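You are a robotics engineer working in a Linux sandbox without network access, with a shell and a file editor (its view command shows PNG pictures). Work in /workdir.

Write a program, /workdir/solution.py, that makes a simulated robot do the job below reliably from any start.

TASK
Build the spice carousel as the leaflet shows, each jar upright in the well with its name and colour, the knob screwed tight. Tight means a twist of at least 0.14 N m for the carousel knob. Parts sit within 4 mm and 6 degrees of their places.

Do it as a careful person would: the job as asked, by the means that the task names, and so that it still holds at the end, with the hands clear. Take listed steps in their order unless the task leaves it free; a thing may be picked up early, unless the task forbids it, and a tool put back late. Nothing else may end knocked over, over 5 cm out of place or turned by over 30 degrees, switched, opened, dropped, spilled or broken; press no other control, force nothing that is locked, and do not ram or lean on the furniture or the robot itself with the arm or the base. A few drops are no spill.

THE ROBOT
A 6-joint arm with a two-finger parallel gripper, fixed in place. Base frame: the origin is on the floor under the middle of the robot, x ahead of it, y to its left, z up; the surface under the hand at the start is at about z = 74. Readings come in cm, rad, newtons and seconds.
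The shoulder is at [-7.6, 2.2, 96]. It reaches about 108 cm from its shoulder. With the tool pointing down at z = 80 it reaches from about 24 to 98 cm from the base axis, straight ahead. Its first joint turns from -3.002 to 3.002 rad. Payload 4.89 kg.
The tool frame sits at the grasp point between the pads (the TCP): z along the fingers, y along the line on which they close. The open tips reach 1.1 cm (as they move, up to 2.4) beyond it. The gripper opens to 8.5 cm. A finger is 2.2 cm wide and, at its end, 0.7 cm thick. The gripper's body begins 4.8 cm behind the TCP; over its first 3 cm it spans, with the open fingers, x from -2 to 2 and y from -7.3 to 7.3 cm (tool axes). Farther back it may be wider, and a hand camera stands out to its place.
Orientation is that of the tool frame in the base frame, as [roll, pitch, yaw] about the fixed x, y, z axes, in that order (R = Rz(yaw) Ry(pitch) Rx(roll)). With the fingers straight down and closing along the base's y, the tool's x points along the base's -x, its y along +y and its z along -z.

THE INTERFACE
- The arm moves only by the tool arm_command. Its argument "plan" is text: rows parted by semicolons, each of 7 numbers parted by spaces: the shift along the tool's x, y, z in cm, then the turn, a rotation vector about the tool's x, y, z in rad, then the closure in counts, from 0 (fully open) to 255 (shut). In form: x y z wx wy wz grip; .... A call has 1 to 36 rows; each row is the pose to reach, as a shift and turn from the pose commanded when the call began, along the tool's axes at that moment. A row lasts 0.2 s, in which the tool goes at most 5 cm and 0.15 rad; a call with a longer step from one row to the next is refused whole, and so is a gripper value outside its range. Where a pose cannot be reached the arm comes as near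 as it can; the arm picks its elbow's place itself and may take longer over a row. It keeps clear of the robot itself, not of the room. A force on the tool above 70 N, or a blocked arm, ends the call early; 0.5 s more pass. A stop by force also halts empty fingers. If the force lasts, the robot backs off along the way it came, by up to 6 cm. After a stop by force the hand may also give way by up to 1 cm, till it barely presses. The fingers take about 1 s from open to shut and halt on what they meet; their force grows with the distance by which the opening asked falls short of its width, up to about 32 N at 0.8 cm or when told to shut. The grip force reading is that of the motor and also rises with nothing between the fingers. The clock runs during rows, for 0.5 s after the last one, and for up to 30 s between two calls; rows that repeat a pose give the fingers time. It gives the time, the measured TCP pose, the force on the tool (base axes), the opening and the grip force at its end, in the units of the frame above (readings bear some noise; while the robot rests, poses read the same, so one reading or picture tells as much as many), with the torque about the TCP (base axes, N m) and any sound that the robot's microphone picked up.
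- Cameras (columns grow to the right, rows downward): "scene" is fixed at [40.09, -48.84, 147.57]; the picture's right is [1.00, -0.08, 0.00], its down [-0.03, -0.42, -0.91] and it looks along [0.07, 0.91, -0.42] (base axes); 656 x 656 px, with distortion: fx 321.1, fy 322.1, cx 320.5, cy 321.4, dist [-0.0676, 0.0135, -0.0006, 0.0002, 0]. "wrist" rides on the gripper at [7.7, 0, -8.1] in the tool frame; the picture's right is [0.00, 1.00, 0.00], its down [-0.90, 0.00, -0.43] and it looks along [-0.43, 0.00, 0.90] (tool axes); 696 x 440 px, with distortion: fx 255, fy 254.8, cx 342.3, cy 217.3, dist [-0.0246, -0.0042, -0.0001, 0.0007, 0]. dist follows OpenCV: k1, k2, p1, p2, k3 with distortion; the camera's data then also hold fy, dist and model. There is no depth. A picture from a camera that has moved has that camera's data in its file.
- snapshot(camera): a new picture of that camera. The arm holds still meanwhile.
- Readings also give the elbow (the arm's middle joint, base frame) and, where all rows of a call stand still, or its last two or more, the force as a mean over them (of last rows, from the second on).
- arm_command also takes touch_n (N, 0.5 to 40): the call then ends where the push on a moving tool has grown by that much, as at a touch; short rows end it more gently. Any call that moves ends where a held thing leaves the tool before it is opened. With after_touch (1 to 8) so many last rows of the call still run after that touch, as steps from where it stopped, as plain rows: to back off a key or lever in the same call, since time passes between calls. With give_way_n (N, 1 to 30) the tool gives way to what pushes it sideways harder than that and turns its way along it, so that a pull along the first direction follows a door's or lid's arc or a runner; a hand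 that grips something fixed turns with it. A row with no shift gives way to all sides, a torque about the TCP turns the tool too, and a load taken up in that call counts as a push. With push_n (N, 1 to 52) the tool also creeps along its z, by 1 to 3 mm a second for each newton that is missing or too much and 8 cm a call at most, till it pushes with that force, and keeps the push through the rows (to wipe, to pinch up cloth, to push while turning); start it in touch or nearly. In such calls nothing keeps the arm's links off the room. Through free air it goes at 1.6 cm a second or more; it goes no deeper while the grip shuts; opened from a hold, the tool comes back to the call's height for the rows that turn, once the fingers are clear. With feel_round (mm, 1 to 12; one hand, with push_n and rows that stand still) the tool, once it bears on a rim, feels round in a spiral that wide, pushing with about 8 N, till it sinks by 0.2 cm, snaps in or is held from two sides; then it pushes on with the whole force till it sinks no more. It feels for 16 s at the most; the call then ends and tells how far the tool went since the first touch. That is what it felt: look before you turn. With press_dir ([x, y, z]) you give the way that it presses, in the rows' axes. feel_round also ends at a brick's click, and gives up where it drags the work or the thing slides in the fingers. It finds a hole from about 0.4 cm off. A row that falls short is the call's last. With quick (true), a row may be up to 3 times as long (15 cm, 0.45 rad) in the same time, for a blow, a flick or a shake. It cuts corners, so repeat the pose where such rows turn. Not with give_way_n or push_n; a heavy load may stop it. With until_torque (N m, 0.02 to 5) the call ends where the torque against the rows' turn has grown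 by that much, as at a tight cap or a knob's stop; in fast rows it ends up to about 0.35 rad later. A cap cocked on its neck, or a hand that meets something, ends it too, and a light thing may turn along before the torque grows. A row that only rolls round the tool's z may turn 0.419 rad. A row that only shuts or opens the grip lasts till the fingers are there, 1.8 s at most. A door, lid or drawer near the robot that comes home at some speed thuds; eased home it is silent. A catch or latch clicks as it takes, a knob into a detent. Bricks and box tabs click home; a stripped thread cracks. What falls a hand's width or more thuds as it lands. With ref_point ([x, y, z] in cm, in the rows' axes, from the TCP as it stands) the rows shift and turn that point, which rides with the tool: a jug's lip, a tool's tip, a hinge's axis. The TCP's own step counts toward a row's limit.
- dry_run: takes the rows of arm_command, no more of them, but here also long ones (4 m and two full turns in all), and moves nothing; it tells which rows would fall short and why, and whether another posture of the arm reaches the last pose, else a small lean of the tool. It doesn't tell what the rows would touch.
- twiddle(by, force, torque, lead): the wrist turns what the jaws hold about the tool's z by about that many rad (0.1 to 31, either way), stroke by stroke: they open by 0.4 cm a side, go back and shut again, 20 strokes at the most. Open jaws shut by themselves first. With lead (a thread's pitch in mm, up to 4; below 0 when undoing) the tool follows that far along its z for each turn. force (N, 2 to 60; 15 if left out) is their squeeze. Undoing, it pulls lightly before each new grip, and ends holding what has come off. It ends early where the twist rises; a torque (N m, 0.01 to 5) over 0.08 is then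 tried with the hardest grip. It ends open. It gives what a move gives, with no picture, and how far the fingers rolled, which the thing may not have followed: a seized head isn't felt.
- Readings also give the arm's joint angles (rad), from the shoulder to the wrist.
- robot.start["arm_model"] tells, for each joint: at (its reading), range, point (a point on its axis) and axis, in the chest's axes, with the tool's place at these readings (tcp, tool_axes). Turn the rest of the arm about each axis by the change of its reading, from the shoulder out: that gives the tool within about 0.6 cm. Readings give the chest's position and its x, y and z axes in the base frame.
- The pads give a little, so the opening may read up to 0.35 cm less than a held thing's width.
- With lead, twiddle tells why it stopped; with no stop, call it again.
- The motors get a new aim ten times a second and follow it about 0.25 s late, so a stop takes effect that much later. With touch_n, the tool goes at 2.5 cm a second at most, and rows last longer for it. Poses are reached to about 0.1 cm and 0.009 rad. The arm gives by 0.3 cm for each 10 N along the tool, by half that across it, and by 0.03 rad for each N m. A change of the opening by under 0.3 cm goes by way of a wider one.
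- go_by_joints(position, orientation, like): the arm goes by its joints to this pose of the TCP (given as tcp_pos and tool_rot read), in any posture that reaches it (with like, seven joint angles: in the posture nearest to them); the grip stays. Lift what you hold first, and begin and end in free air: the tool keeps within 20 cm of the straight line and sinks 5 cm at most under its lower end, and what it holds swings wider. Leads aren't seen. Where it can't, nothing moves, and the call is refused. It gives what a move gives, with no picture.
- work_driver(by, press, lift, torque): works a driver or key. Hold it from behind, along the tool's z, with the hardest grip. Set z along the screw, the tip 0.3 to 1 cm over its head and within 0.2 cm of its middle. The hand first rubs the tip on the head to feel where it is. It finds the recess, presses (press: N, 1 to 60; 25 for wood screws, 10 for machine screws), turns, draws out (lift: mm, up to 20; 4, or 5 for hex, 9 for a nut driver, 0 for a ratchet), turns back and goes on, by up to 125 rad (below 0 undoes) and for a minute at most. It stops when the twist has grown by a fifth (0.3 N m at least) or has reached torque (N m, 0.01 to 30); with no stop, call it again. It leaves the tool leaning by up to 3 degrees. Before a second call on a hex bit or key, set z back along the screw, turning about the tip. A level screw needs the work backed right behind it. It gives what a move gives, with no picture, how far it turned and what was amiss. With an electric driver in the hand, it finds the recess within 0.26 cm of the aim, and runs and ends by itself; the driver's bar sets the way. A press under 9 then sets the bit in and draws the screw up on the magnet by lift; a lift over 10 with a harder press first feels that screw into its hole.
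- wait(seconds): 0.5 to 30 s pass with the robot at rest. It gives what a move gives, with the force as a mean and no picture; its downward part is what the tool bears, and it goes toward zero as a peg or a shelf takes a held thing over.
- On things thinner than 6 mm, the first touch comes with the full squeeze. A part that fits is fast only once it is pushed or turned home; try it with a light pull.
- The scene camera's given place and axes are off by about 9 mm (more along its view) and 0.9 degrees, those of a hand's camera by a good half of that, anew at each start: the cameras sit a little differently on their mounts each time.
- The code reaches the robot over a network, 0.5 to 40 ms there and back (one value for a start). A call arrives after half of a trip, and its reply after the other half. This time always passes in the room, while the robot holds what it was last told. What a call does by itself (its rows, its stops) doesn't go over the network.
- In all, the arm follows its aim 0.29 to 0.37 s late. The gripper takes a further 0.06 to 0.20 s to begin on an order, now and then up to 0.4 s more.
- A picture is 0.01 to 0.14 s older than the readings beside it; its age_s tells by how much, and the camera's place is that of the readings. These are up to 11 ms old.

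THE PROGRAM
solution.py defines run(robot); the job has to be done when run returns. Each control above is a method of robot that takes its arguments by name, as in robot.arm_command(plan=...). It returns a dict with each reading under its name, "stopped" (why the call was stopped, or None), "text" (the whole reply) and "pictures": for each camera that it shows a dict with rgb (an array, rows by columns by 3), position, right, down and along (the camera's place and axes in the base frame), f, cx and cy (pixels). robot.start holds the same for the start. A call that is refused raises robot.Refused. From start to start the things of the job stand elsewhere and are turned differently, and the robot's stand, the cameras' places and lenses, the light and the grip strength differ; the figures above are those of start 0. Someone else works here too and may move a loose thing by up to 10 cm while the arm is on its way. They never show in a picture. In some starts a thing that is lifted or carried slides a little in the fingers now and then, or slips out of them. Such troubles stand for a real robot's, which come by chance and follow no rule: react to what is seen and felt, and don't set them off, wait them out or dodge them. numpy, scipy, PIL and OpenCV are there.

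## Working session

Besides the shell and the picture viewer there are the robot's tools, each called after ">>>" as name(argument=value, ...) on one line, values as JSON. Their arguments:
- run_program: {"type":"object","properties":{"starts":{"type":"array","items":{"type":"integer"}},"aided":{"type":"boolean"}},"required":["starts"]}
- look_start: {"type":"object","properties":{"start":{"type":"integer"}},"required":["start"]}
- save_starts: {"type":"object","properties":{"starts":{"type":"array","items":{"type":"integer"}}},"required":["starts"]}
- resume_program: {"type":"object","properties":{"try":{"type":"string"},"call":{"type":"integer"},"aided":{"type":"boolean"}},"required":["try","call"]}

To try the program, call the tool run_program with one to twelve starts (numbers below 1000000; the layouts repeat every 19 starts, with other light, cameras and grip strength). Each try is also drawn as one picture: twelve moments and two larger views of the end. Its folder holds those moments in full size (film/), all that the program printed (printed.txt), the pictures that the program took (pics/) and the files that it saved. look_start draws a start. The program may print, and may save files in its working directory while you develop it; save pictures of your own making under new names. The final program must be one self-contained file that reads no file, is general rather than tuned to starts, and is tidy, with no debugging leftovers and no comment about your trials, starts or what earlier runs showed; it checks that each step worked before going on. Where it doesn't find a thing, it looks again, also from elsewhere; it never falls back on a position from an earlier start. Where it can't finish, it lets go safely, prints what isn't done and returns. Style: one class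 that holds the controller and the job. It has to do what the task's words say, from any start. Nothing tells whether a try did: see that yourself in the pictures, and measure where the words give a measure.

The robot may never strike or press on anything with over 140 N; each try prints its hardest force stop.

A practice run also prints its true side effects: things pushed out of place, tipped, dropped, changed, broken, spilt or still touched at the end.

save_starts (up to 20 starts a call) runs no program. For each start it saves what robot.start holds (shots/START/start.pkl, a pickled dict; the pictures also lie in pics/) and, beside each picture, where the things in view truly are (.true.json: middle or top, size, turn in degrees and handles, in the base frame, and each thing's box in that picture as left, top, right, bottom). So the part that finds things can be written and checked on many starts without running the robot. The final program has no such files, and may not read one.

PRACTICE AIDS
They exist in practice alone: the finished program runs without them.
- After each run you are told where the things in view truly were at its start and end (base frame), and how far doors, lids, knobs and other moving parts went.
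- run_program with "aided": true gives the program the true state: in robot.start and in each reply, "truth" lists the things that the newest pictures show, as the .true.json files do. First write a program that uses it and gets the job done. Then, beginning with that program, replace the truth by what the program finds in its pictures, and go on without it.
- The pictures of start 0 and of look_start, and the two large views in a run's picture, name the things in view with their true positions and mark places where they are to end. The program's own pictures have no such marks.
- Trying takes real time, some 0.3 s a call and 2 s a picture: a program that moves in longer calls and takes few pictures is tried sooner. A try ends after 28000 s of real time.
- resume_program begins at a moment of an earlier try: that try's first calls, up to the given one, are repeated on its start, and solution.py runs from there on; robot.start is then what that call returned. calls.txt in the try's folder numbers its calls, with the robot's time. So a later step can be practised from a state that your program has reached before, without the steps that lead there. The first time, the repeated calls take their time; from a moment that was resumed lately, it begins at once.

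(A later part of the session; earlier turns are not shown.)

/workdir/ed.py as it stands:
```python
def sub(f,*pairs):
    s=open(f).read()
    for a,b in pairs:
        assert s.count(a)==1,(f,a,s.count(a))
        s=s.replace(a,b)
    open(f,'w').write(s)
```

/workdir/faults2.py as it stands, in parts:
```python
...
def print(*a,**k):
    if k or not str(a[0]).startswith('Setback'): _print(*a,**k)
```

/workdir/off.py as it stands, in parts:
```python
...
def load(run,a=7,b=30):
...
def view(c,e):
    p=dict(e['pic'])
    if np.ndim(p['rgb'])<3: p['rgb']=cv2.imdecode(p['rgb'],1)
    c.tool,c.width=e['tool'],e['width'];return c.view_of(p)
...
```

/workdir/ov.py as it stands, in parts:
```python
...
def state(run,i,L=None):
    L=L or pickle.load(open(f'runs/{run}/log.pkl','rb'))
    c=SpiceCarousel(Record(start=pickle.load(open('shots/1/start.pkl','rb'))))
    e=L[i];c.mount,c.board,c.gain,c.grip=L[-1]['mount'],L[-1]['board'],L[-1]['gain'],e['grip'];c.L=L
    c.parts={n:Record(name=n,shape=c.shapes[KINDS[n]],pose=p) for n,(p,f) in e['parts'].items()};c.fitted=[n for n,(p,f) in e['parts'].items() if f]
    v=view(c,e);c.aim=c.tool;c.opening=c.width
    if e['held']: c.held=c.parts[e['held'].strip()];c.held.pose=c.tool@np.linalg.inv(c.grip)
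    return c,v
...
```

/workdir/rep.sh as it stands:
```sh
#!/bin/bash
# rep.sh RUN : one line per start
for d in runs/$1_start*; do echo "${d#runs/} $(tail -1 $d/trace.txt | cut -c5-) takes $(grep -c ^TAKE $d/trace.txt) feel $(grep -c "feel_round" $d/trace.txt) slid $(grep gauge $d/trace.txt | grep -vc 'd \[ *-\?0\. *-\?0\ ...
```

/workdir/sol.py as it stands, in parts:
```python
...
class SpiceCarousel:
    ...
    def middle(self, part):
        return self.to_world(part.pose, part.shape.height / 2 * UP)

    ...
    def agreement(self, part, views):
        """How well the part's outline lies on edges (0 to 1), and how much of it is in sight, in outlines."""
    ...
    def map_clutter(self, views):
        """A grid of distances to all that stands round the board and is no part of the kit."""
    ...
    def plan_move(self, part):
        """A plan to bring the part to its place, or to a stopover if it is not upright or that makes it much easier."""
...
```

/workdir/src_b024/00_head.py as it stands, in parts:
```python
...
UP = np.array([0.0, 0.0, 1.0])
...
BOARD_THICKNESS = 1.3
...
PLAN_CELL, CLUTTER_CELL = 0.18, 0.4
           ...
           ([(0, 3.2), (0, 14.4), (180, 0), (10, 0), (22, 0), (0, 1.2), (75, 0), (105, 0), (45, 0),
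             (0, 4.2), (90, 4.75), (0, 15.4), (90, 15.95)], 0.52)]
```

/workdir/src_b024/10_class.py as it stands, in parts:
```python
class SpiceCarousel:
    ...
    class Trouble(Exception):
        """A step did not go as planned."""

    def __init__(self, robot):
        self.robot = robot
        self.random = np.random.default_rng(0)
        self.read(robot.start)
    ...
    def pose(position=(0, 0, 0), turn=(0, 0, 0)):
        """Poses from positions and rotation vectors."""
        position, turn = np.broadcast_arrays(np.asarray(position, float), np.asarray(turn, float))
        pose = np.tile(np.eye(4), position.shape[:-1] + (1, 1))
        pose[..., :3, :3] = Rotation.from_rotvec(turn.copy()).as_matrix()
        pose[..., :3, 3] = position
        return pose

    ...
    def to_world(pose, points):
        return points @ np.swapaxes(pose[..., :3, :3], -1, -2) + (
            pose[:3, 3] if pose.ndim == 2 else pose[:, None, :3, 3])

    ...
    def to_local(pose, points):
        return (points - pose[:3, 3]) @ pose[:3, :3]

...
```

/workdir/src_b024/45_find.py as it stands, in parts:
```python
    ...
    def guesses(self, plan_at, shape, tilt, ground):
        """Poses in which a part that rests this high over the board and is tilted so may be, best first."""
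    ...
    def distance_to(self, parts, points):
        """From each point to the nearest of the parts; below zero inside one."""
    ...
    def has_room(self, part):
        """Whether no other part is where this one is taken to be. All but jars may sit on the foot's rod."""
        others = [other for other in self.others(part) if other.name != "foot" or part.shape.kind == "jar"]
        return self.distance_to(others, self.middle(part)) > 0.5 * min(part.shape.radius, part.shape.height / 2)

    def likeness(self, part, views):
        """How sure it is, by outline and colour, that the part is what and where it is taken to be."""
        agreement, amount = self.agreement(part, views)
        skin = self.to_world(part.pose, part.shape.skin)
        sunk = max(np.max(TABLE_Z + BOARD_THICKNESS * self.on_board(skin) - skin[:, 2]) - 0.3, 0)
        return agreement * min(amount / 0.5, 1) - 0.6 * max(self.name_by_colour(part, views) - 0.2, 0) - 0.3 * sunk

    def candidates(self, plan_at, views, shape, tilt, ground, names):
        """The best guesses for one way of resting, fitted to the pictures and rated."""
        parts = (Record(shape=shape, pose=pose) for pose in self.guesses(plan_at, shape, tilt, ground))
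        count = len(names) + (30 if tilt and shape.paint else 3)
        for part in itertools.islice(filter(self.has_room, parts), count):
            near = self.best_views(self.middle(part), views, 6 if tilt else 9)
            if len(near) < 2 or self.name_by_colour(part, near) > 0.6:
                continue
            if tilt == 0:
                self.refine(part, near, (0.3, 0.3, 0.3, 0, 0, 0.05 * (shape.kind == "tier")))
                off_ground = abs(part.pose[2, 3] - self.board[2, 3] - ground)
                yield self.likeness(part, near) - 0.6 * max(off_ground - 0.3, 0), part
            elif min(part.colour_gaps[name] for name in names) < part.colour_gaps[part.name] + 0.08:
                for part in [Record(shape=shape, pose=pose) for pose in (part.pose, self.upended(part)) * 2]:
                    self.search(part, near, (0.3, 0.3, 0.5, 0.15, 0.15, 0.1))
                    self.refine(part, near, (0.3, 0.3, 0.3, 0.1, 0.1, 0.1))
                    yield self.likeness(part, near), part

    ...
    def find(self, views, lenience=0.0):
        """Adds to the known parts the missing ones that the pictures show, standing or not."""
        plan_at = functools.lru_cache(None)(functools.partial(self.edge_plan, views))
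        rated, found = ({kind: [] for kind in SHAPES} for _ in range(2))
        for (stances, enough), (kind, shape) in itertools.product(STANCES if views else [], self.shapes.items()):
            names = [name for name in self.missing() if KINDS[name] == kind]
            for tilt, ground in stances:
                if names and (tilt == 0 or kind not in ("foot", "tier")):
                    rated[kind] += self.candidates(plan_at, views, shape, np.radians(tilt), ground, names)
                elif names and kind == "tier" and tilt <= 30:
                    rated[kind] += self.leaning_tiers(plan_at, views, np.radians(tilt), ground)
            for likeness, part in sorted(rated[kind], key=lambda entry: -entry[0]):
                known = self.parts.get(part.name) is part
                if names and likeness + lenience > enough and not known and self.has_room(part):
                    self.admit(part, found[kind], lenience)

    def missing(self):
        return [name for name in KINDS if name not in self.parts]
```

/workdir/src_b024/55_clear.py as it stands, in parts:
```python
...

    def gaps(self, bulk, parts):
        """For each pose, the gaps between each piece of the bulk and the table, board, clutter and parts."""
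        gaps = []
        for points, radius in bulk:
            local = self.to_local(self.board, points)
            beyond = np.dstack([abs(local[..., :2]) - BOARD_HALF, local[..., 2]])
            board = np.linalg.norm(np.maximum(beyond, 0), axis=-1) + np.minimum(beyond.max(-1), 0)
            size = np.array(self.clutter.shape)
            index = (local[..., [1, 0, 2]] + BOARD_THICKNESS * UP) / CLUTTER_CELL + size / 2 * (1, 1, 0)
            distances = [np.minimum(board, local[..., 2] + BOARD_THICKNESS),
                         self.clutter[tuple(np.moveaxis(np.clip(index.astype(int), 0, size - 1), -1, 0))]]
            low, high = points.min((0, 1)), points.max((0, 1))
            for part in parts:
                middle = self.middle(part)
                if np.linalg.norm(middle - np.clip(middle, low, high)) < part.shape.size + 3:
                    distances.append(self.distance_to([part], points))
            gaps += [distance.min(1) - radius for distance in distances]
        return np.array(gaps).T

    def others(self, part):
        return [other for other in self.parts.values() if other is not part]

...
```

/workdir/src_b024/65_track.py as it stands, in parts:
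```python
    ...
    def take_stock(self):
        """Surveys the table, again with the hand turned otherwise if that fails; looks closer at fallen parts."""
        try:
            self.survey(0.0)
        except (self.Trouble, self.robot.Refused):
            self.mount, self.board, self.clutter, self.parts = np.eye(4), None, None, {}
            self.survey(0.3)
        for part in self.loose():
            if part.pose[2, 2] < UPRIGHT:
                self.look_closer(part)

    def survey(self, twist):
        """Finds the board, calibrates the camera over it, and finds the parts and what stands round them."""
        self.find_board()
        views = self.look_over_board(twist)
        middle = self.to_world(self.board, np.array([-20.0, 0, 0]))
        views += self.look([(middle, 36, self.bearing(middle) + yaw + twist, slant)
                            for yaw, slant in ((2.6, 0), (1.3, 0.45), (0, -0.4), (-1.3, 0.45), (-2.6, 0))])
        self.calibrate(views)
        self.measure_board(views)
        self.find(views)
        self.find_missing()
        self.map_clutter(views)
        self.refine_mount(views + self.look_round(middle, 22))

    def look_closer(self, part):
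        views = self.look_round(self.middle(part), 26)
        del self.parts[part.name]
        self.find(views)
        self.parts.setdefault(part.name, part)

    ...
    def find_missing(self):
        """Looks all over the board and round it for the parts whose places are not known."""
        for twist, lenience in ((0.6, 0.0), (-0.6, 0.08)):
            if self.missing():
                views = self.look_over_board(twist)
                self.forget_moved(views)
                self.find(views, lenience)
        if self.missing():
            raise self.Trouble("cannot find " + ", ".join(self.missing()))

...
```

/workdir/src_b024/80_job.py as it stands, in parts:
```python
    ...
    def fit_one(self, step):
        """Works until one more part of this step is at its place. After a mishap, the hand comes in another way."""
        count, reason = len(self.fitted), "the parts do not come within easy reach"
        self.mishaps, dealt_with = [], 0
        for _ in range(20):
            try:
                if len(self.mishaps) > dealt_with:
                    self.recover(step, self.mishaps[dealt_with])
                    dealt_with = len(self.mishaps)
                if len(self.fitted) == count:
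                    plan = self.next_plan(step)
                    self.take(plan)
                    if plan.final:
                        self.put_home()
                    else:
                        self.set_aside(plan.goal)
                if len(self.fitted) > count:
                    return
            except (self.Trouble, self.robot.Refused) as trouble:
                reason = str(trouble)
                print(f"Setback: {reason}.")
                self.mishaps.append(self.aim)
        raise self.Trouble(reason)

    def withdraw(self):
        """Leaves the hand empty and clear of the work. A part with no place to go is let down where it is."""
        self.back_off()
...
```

View /tmp/m.png

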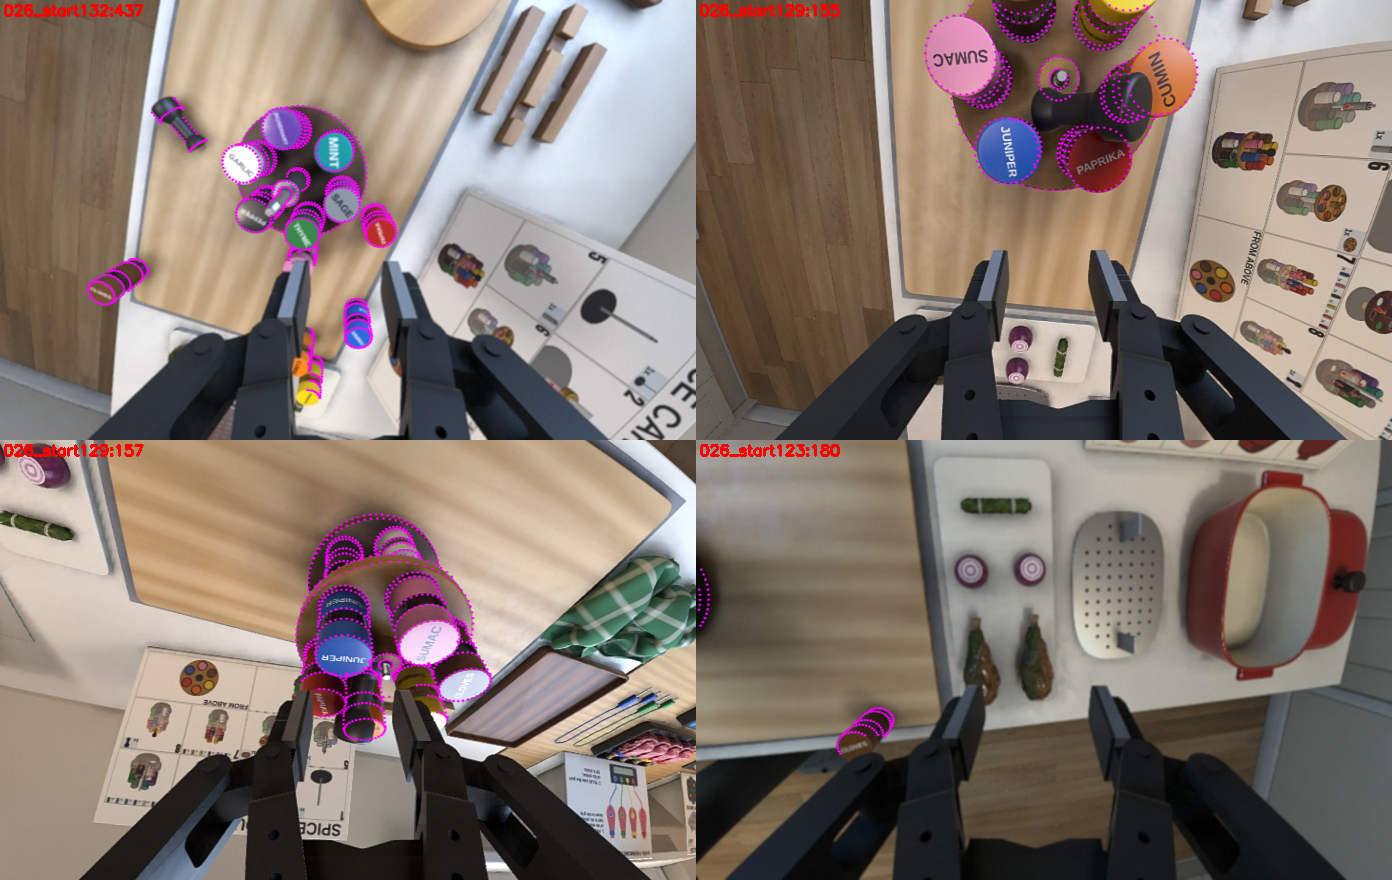

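```bash
cd /workdir && for s in 122 123; do grep -A1 "^FAULT " runs/026_start$s/trace.txt | sed 's/  */ /g' | cut -c1-70 | tail -2; done; cat runs/026_*/trace.txt | grep -c "^FAULT "; cat t31.py; ./rep.sh 026 | grep -v "cannot find\|INJECTED" | cut -c1-70 | grep -A9 "start12[468]\|start131" | grep -v knob
```

```text
FAULT mint 11 31
 #186 arm_ 11 t 346.0 [69.61, 43.56, 106.03] F [-0.4, -0.4, -0.6] w 3.
FAULT sumac 21 28
 #441 arm_ 21 t 828.8 [44.57, -40.72, 105.86] F [-0.5, -0.1, -0.6] w 3
30
# find the missing parts in snaps a..b of a run
from ov import *
run=sys.argv[1];L=pickle.load(open(f'runs/{run}/log.pkl','rb'))
for r in sys.argv[2:]:
    a,b=map(int,r.split('-'));c,v=state(run,a,L);V=[view(c,e) for e in L[a:b+1]];m=c.missing();t=time.time();c.find(V)
    print(r,round(time.time()-t),m,[(n,c.middle(c.parts[n]),c.parts[n].pose[:3,2],c.parts[n].pose[:3,0],round(c.agreement(c.parts[n],V)[0],2)) for n in m if n in c.parts])
026_start124 real 1782 cpu 233 MB 369 takes 24 feel 1 slid 4
026_start126 real 2556 cpu 450 MB 443 takes 27 feel 0 slid 7
     thyme #169  the parts are not where they were
026_start128 real 1445 cpu 184 MB 388 takes 24 feel 0 slid 2
026_start129 real 9378 cpu 4630 MB 597 takes 29 feel 0 slid 3
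026_start131 real 2590 cpu 426 MB 392 takes 33 feel 0 slid 5
     walnut #128  the parts are not where they were
     walnut #143  the parts are not where they were
     walnut #158  the parts are not where they were
     walnut #173  the parts are not where they were
     walnut #188  the parts are not where they were
     walnut #203  the parts are not where they were
026_start132 real 10792 cpu 4991 MB 605 takes 13 feel 0 slid 1
```

```bash
cd /workdir && python - <<'E'
from ed import sub
sub('src/10_class.py',('''        """A step did not go as planned."""
''','''        """A step did not go as planned."""

    class Lost(Trouble):
        """A search of the whole table did not turn up a part."""
'''))
sub('src/65_track.py',('raise self.Trouble("cannot find "','raise self.Lost("cannot find "'))
sub('src/80_job.py',('''        self.mishaps, dealt_with = [], 0
''','''        self.mishaps, dealt_with, vain_searches = [], 0, 0
'''),('''                self.mishaps.append(self.aim)
''','''                self.mishaps.append(self.aim)
                vain_searches += isinstance(trouble, self.Lost)
                if vain_searches == 3:
                    break
'''))
sub('src/55_clear.py',('''    def gaps(self, bulk, parts):''','''    def clutter_distance(self, local):
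        """From points in the board's frame to the things round the board."""
        size = np.array(self.clutter.shape)
        index = (local[..., [1, 0, 2]] + BOARD_THICKNESS * UP) / CLUTTER_CELL + size / 2 * (1, 1, 0)
        return self.clutter[tuple(np.moveaxis(np.clip(index.astype(int), 0, size - 1), -1, 0))]

    def gaps(self, bulk, parts):'''),
('''            size = np.array(self.clutter.shape)
            index = (local[..., [1, 0, 2]] + BOARD_THICKNESS * UP) / CLUTTER_CELL + size / 2 * (1, 1, 0)
            distances = [np.minimum(board, local[..., 2] + BOARD_THICKNESS),
                         self.clutter[tuple(np.moveaxis(np.clip(index.astype(int), 0, size - 1), -1, 0))]]
''','''            distances = [np.minimum(board, local[..., 2] + BOARD_THICKNESS), self.clutter_distance(local)]
'''))
sub('src/45_find.py',('''    def likeness(self''','''    def is_plausible(self, part):
        """Whether the part has room, rests on something, and is not one of the things round the board."""
        skin = self.to_world(part.pose, part.shape.skin[::3])
        if skin[:, 2].min() > self.board[2, 3] + 2 and self.distance_to(self.others(part), skin).min() > 1.2:
            return False
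        foreign = self.clutter is not None and self.clutter_distance(self.to_local(self.board, self.middle(part))) < 0
        return not foreign and self.has_room(part)

    def likeness(self'''),
('''filter(self.has_room, parts), count)''','''filter(self.is_plausible, parts), count)'''),
('''not known and self.has_room(part):''','''not known and self.is_plausible(part):'''))
sub('src/00_head.py',('''(0, 15.4), (90, 15.95)], 0.52)]''','''(0, 15.4), (90, 15.95)], 0.52),
           ([(tilt, tier + over) for tier in (4.75, 15.95) for tilt, over in ((30, 0), (65, 3), (90, 6))], 0.52)]'''))
E
./build.sh; cat > t36.py <<'E'
# clutter map of a run; its value at true parts and at given points; find in snaps
from ov import *
run=sys.argv[1];L=pickle.load(open(f'runs/{run}/log.pkl','rb'))
c,v=state(run,36,L);c.map_clutter([view(c,e) for e in L[7:30]]);K=c.clutter
print(run,'least at parts',sorted((round(float(c.clutter_distance(c.to_local(c.board,c.middle(p)))),1),n) for n,p in c.parts.items())[:2])
for r in sys.argv[2:]:
    if ',' in r: print(r,c.clutter_distance(c.to_local(c.board,np.array(eval(r)))));continue
    a,b=map(int,r.split('-'));c,v=state(run,a,L);c.clutter=K;V=[view(c,e) for e in L[a:b+1]];m=c.missing();t=time.time();c.find(V,.08)
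    print(r,round(time.time()-t),m,[(n,c.middle(c.parts[n]),c.parts[n].pose[:3,2],round(c.agreement(c.parts[n],V)[0],2)) for n in m if n in c.parts])
    for n in m:
        if n in c.parts: p=c.plan_move(c.parts[n]);print('plan',p.cost,[(t['centre'],t['tilt']) for t in L[b]['truth'] or [] if n in t['name']])
E
python t36.py 026_start123 51.5,-83.1,77.8 51.5,-83.2,77.5 179-183 & python t36.py 026_start129 154-158; wait
```

```text
026_start129 least at parts [(6.1, 'rosemary'), (6.2, 'sage')]
154-158 44 ['knob'] [('knob', array([57.76, 72.6 , 78.22]), array([0.16, 0.24, 0.96]), np.float64(0.46))]
plan inf []
026_start123 least at parts [(4.0, 'pepper'), (8.2, 'turmeric')]
51.5,-83.1,77.8 -0.2999998
51.5,-83.2,77.5 -0.6999999
179-183 45 ['sumac'] [('sumac', array([ 51.1 , -75.12,  78.49]), array([0., 0., 1.]), np.float64(0.53))]
plan 0.22313567003391804 [([-882.5, 1372.6, -6000.0], 90)]
```

```bash
cd /workdir && python - <<'E'
from ed import sub
sub('src/45_find.py',('''        foreign = self.clutter is not None and self.clutter_distance(self.to_local(self.board, self.middle(part))) < 0
''','''        core = self.to_world(part.pose, part.shape.height * np.outer((0.2, 0.5, 0.8), UP))
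        foreign = self.clutter is not None and self.clutter_distance(self.to_local(self.board, core)).min() < 0
'''))
sub('src/65_track.py',('''                self.look_closer(part)

''','''                self.look_closer(part)
                self.parts.setdefault(part.name, part)

'''),('''    def look_closer(self, part):
''','''    def look_closer(self, part):
        """Finds the part anew from close by, or else forgets it."""
'''),('''        self.find(views)
        self.parts.setdefault(part.name, part)
''','''        self.find(views)
'''),('''                self.find(views, lenience)
''','''                sought = self.missing()
                self.find(views, lenience)
                for name in sought if lenience and self.mishaps else ():
                    if name in self.parts:
                        self.look_closer(self.parts[name])
'''))
E
./build.sh; cat > t37.py <<'E'
from ov import *
run='026_start129';L=pickle.load(open(f'runs/{run}/log.pkl','rb'))
c,v=state(run,154,L);V=[view(c,e) for e in L[154:159]];print([(t['centre'],t['tilt'],t['foot_top_z']) for t in L[155]['truth'] if 'knob' in t['name']])
pa=functools.lru_cache(None)(functools.partial(c.edge_plan,V));s=c.shapes['knob']
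for tilt,g in ((30,15.95),(65,18.95),(45,18.5),(90,21.95)):
    G=[Record(shape=s,pose=p) for p in c.guesses(pa,s,np.radians(tilt),g)];G=list(filter(c.is_plausible,G))
    print(tilt,g,len(G),[(i,c.middle(p),p.pose[:3,2]) for i,p in enumerate(G) if np.linalg.norm(c.middle(p)[:2]-[58,48.6])<1.5])
    print('   ',[(round(l,2),c.middle(p),p.pose[:3,2],c.is_plausible(p)) for l,p in sorted(c.candidates(pa,V,s,np.radians(tilt),g,['knob']),key=lambda x:-x[0])[:1]])
E
python t37.py & python t36.py 026_start123 179-183; wait
```

```text
[]
30 15.95 49 [(0, array([58.09, 48.04, 94.78]), array([-0.09,  0.49,  0.87])), (8, array([57.55, 50.02, 94.78]), array([-0.09,  0.49,  0.87]))]
    [(np.float64(0.68), array([58.08, 48.55, 96.98]), array([-0.08,  0.72,  0.69]), np.True_)]
65 18.95 42 [(0, array([58.09, 48.76, 96.87]), array([-0.15,  0.89,  0.42])), (3, array([57.01, 48.22, 96.87]), array([0.2 , 0.88, 0.42]))]
    [(np.float64(0.71), array([58.  , 48.54, 97.02]), array([-0.03,  0.73,  0.68]), np.True_)]
45 18.5 47 [(0, array([58.27, 48.58, 97.09]), array([-0.11,  0.7 ,  0.71]))]
    [(np.float64(0.7), array([57.99, 48.54, 97.03]), array([-0.03,  0.73,  0.68]), np.True_)]
90 21.95 102 [(12, array([58.09, 48.76, 98.95]), array([-0.34,  0.94,  0.  ])), (63, array([58.09, 47.32, 98.95]), array([-0.17,  0.98,  0.  ]))]
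    [(np.float64(0.41), array([58.78, 48.55, 98.54]), array([-0.47,  0.86,  0.21]), np.True_)]
026_start123 least at parts [(4.0, 'pepper'), (8.2, 'turmeric')]
179-183 102 ['sumac'] []
```

```bash
cd /workdir && sed -i 's/c.find(V,.08)/c.find(V)/; s/c.clutter_distance(c.to_local(c.board,c.middle(p)))/c.clutter_distance(c.to_local(c.board,c.to_world(p.pose,p.shape.height*np.outer((.2,.5,.8),UP)))).min()/' t36.py; (python t36.py 026_start129 154-158; for r in 022_start100 022_start101 022_start102 022_start106 022_start107 ; do python t36.py $r; done) & (for r in 023_start111 023_start112 023_start115 024_start111 024_start116 024_start118 024_start130 024_start120; do python t36.py $r; done); wait
```

```text
023_start111 least at parts [(3.7, 'cumin'), (4.9, 'turmeric')]
023_start112 least at parts [(4.6, 'mint'), (5.2, 'turmeric')]
023_start115 least at parts [(3.8, 'garlic'), (7.3, 'sage')]
024_start111 least at parts [(3.9, 'cumin'), (4.7, 'turmeric')]
024_start116 least at parts [(3.8, 'cloves'), (7.4, 'rosemary')]
024_start118 least at parts [(4.2, 'turmeric'), (6.8, 'sumac')]
024_start130 least at parts [(3.5, 'cumin'), (3.8, 'paprika')]
024_start120 least at parts [(3.4, 'pepper'), (3.8, 'mint')]
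026_start129 least at parts [(5.2, 'sage'), (5.9, 'rosemary')]
154-158 72 ['knob'] [('knob', array([58.  , 48.54, 97.02]), array([-0.03,  0.73,  0.68]), np.float64(0.7))]
plan 2.218439920138898 []
022_start100 least at parts [(3.6, 'sumac'), (3.8, 'cumin')]
022_start101 least at parts [(2.8, 'mint'), (3.7, 'pepper')]
022_start102 least at parts [(3.4, 'sage'), (8.2, 'thyme')]
022_start106 least at parts [(3.6, 'thyme'), (4.0, 'cumin')]
022_start107 least at parts [(4.6, 'sumac'), (4.9, 'cloves')]
```

```bash
cd /workdir && grep -nE '^.{121,}$' src/*.py | head; ls src; wc -l src/*.py; cat build.sh
```

```text
00_head.py
01_shapes.py
10_class.py
20_arm.py
30_camera.py
40_match.py
45_find.py
50_board.py
55_clear.py
60_plan.py
65_track.py
70_hand.py
80_job.py
99_run.py
   52 src/00_head.py
   43 src/01_shapes.py
   71 src/10_class.py
  119 src/20_arm.py
  121 src/30_camera.py
  187 src/40_match.py
  198 src/45_find.py
  137 src/50_board.py
   90 src/55_clear.py
  169 src/60_plan.py
  168 src/65_track.py
  190 src/70_hand.py
   95 src/80_job.py
    4 src/99_run.py
 1644 total
#!/bin/bash
cd /workdir; cat src/*.py > sol.py; cp sol.py solution.py; [ "$1" = final ] || cat devtail.py >> solution.py
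```

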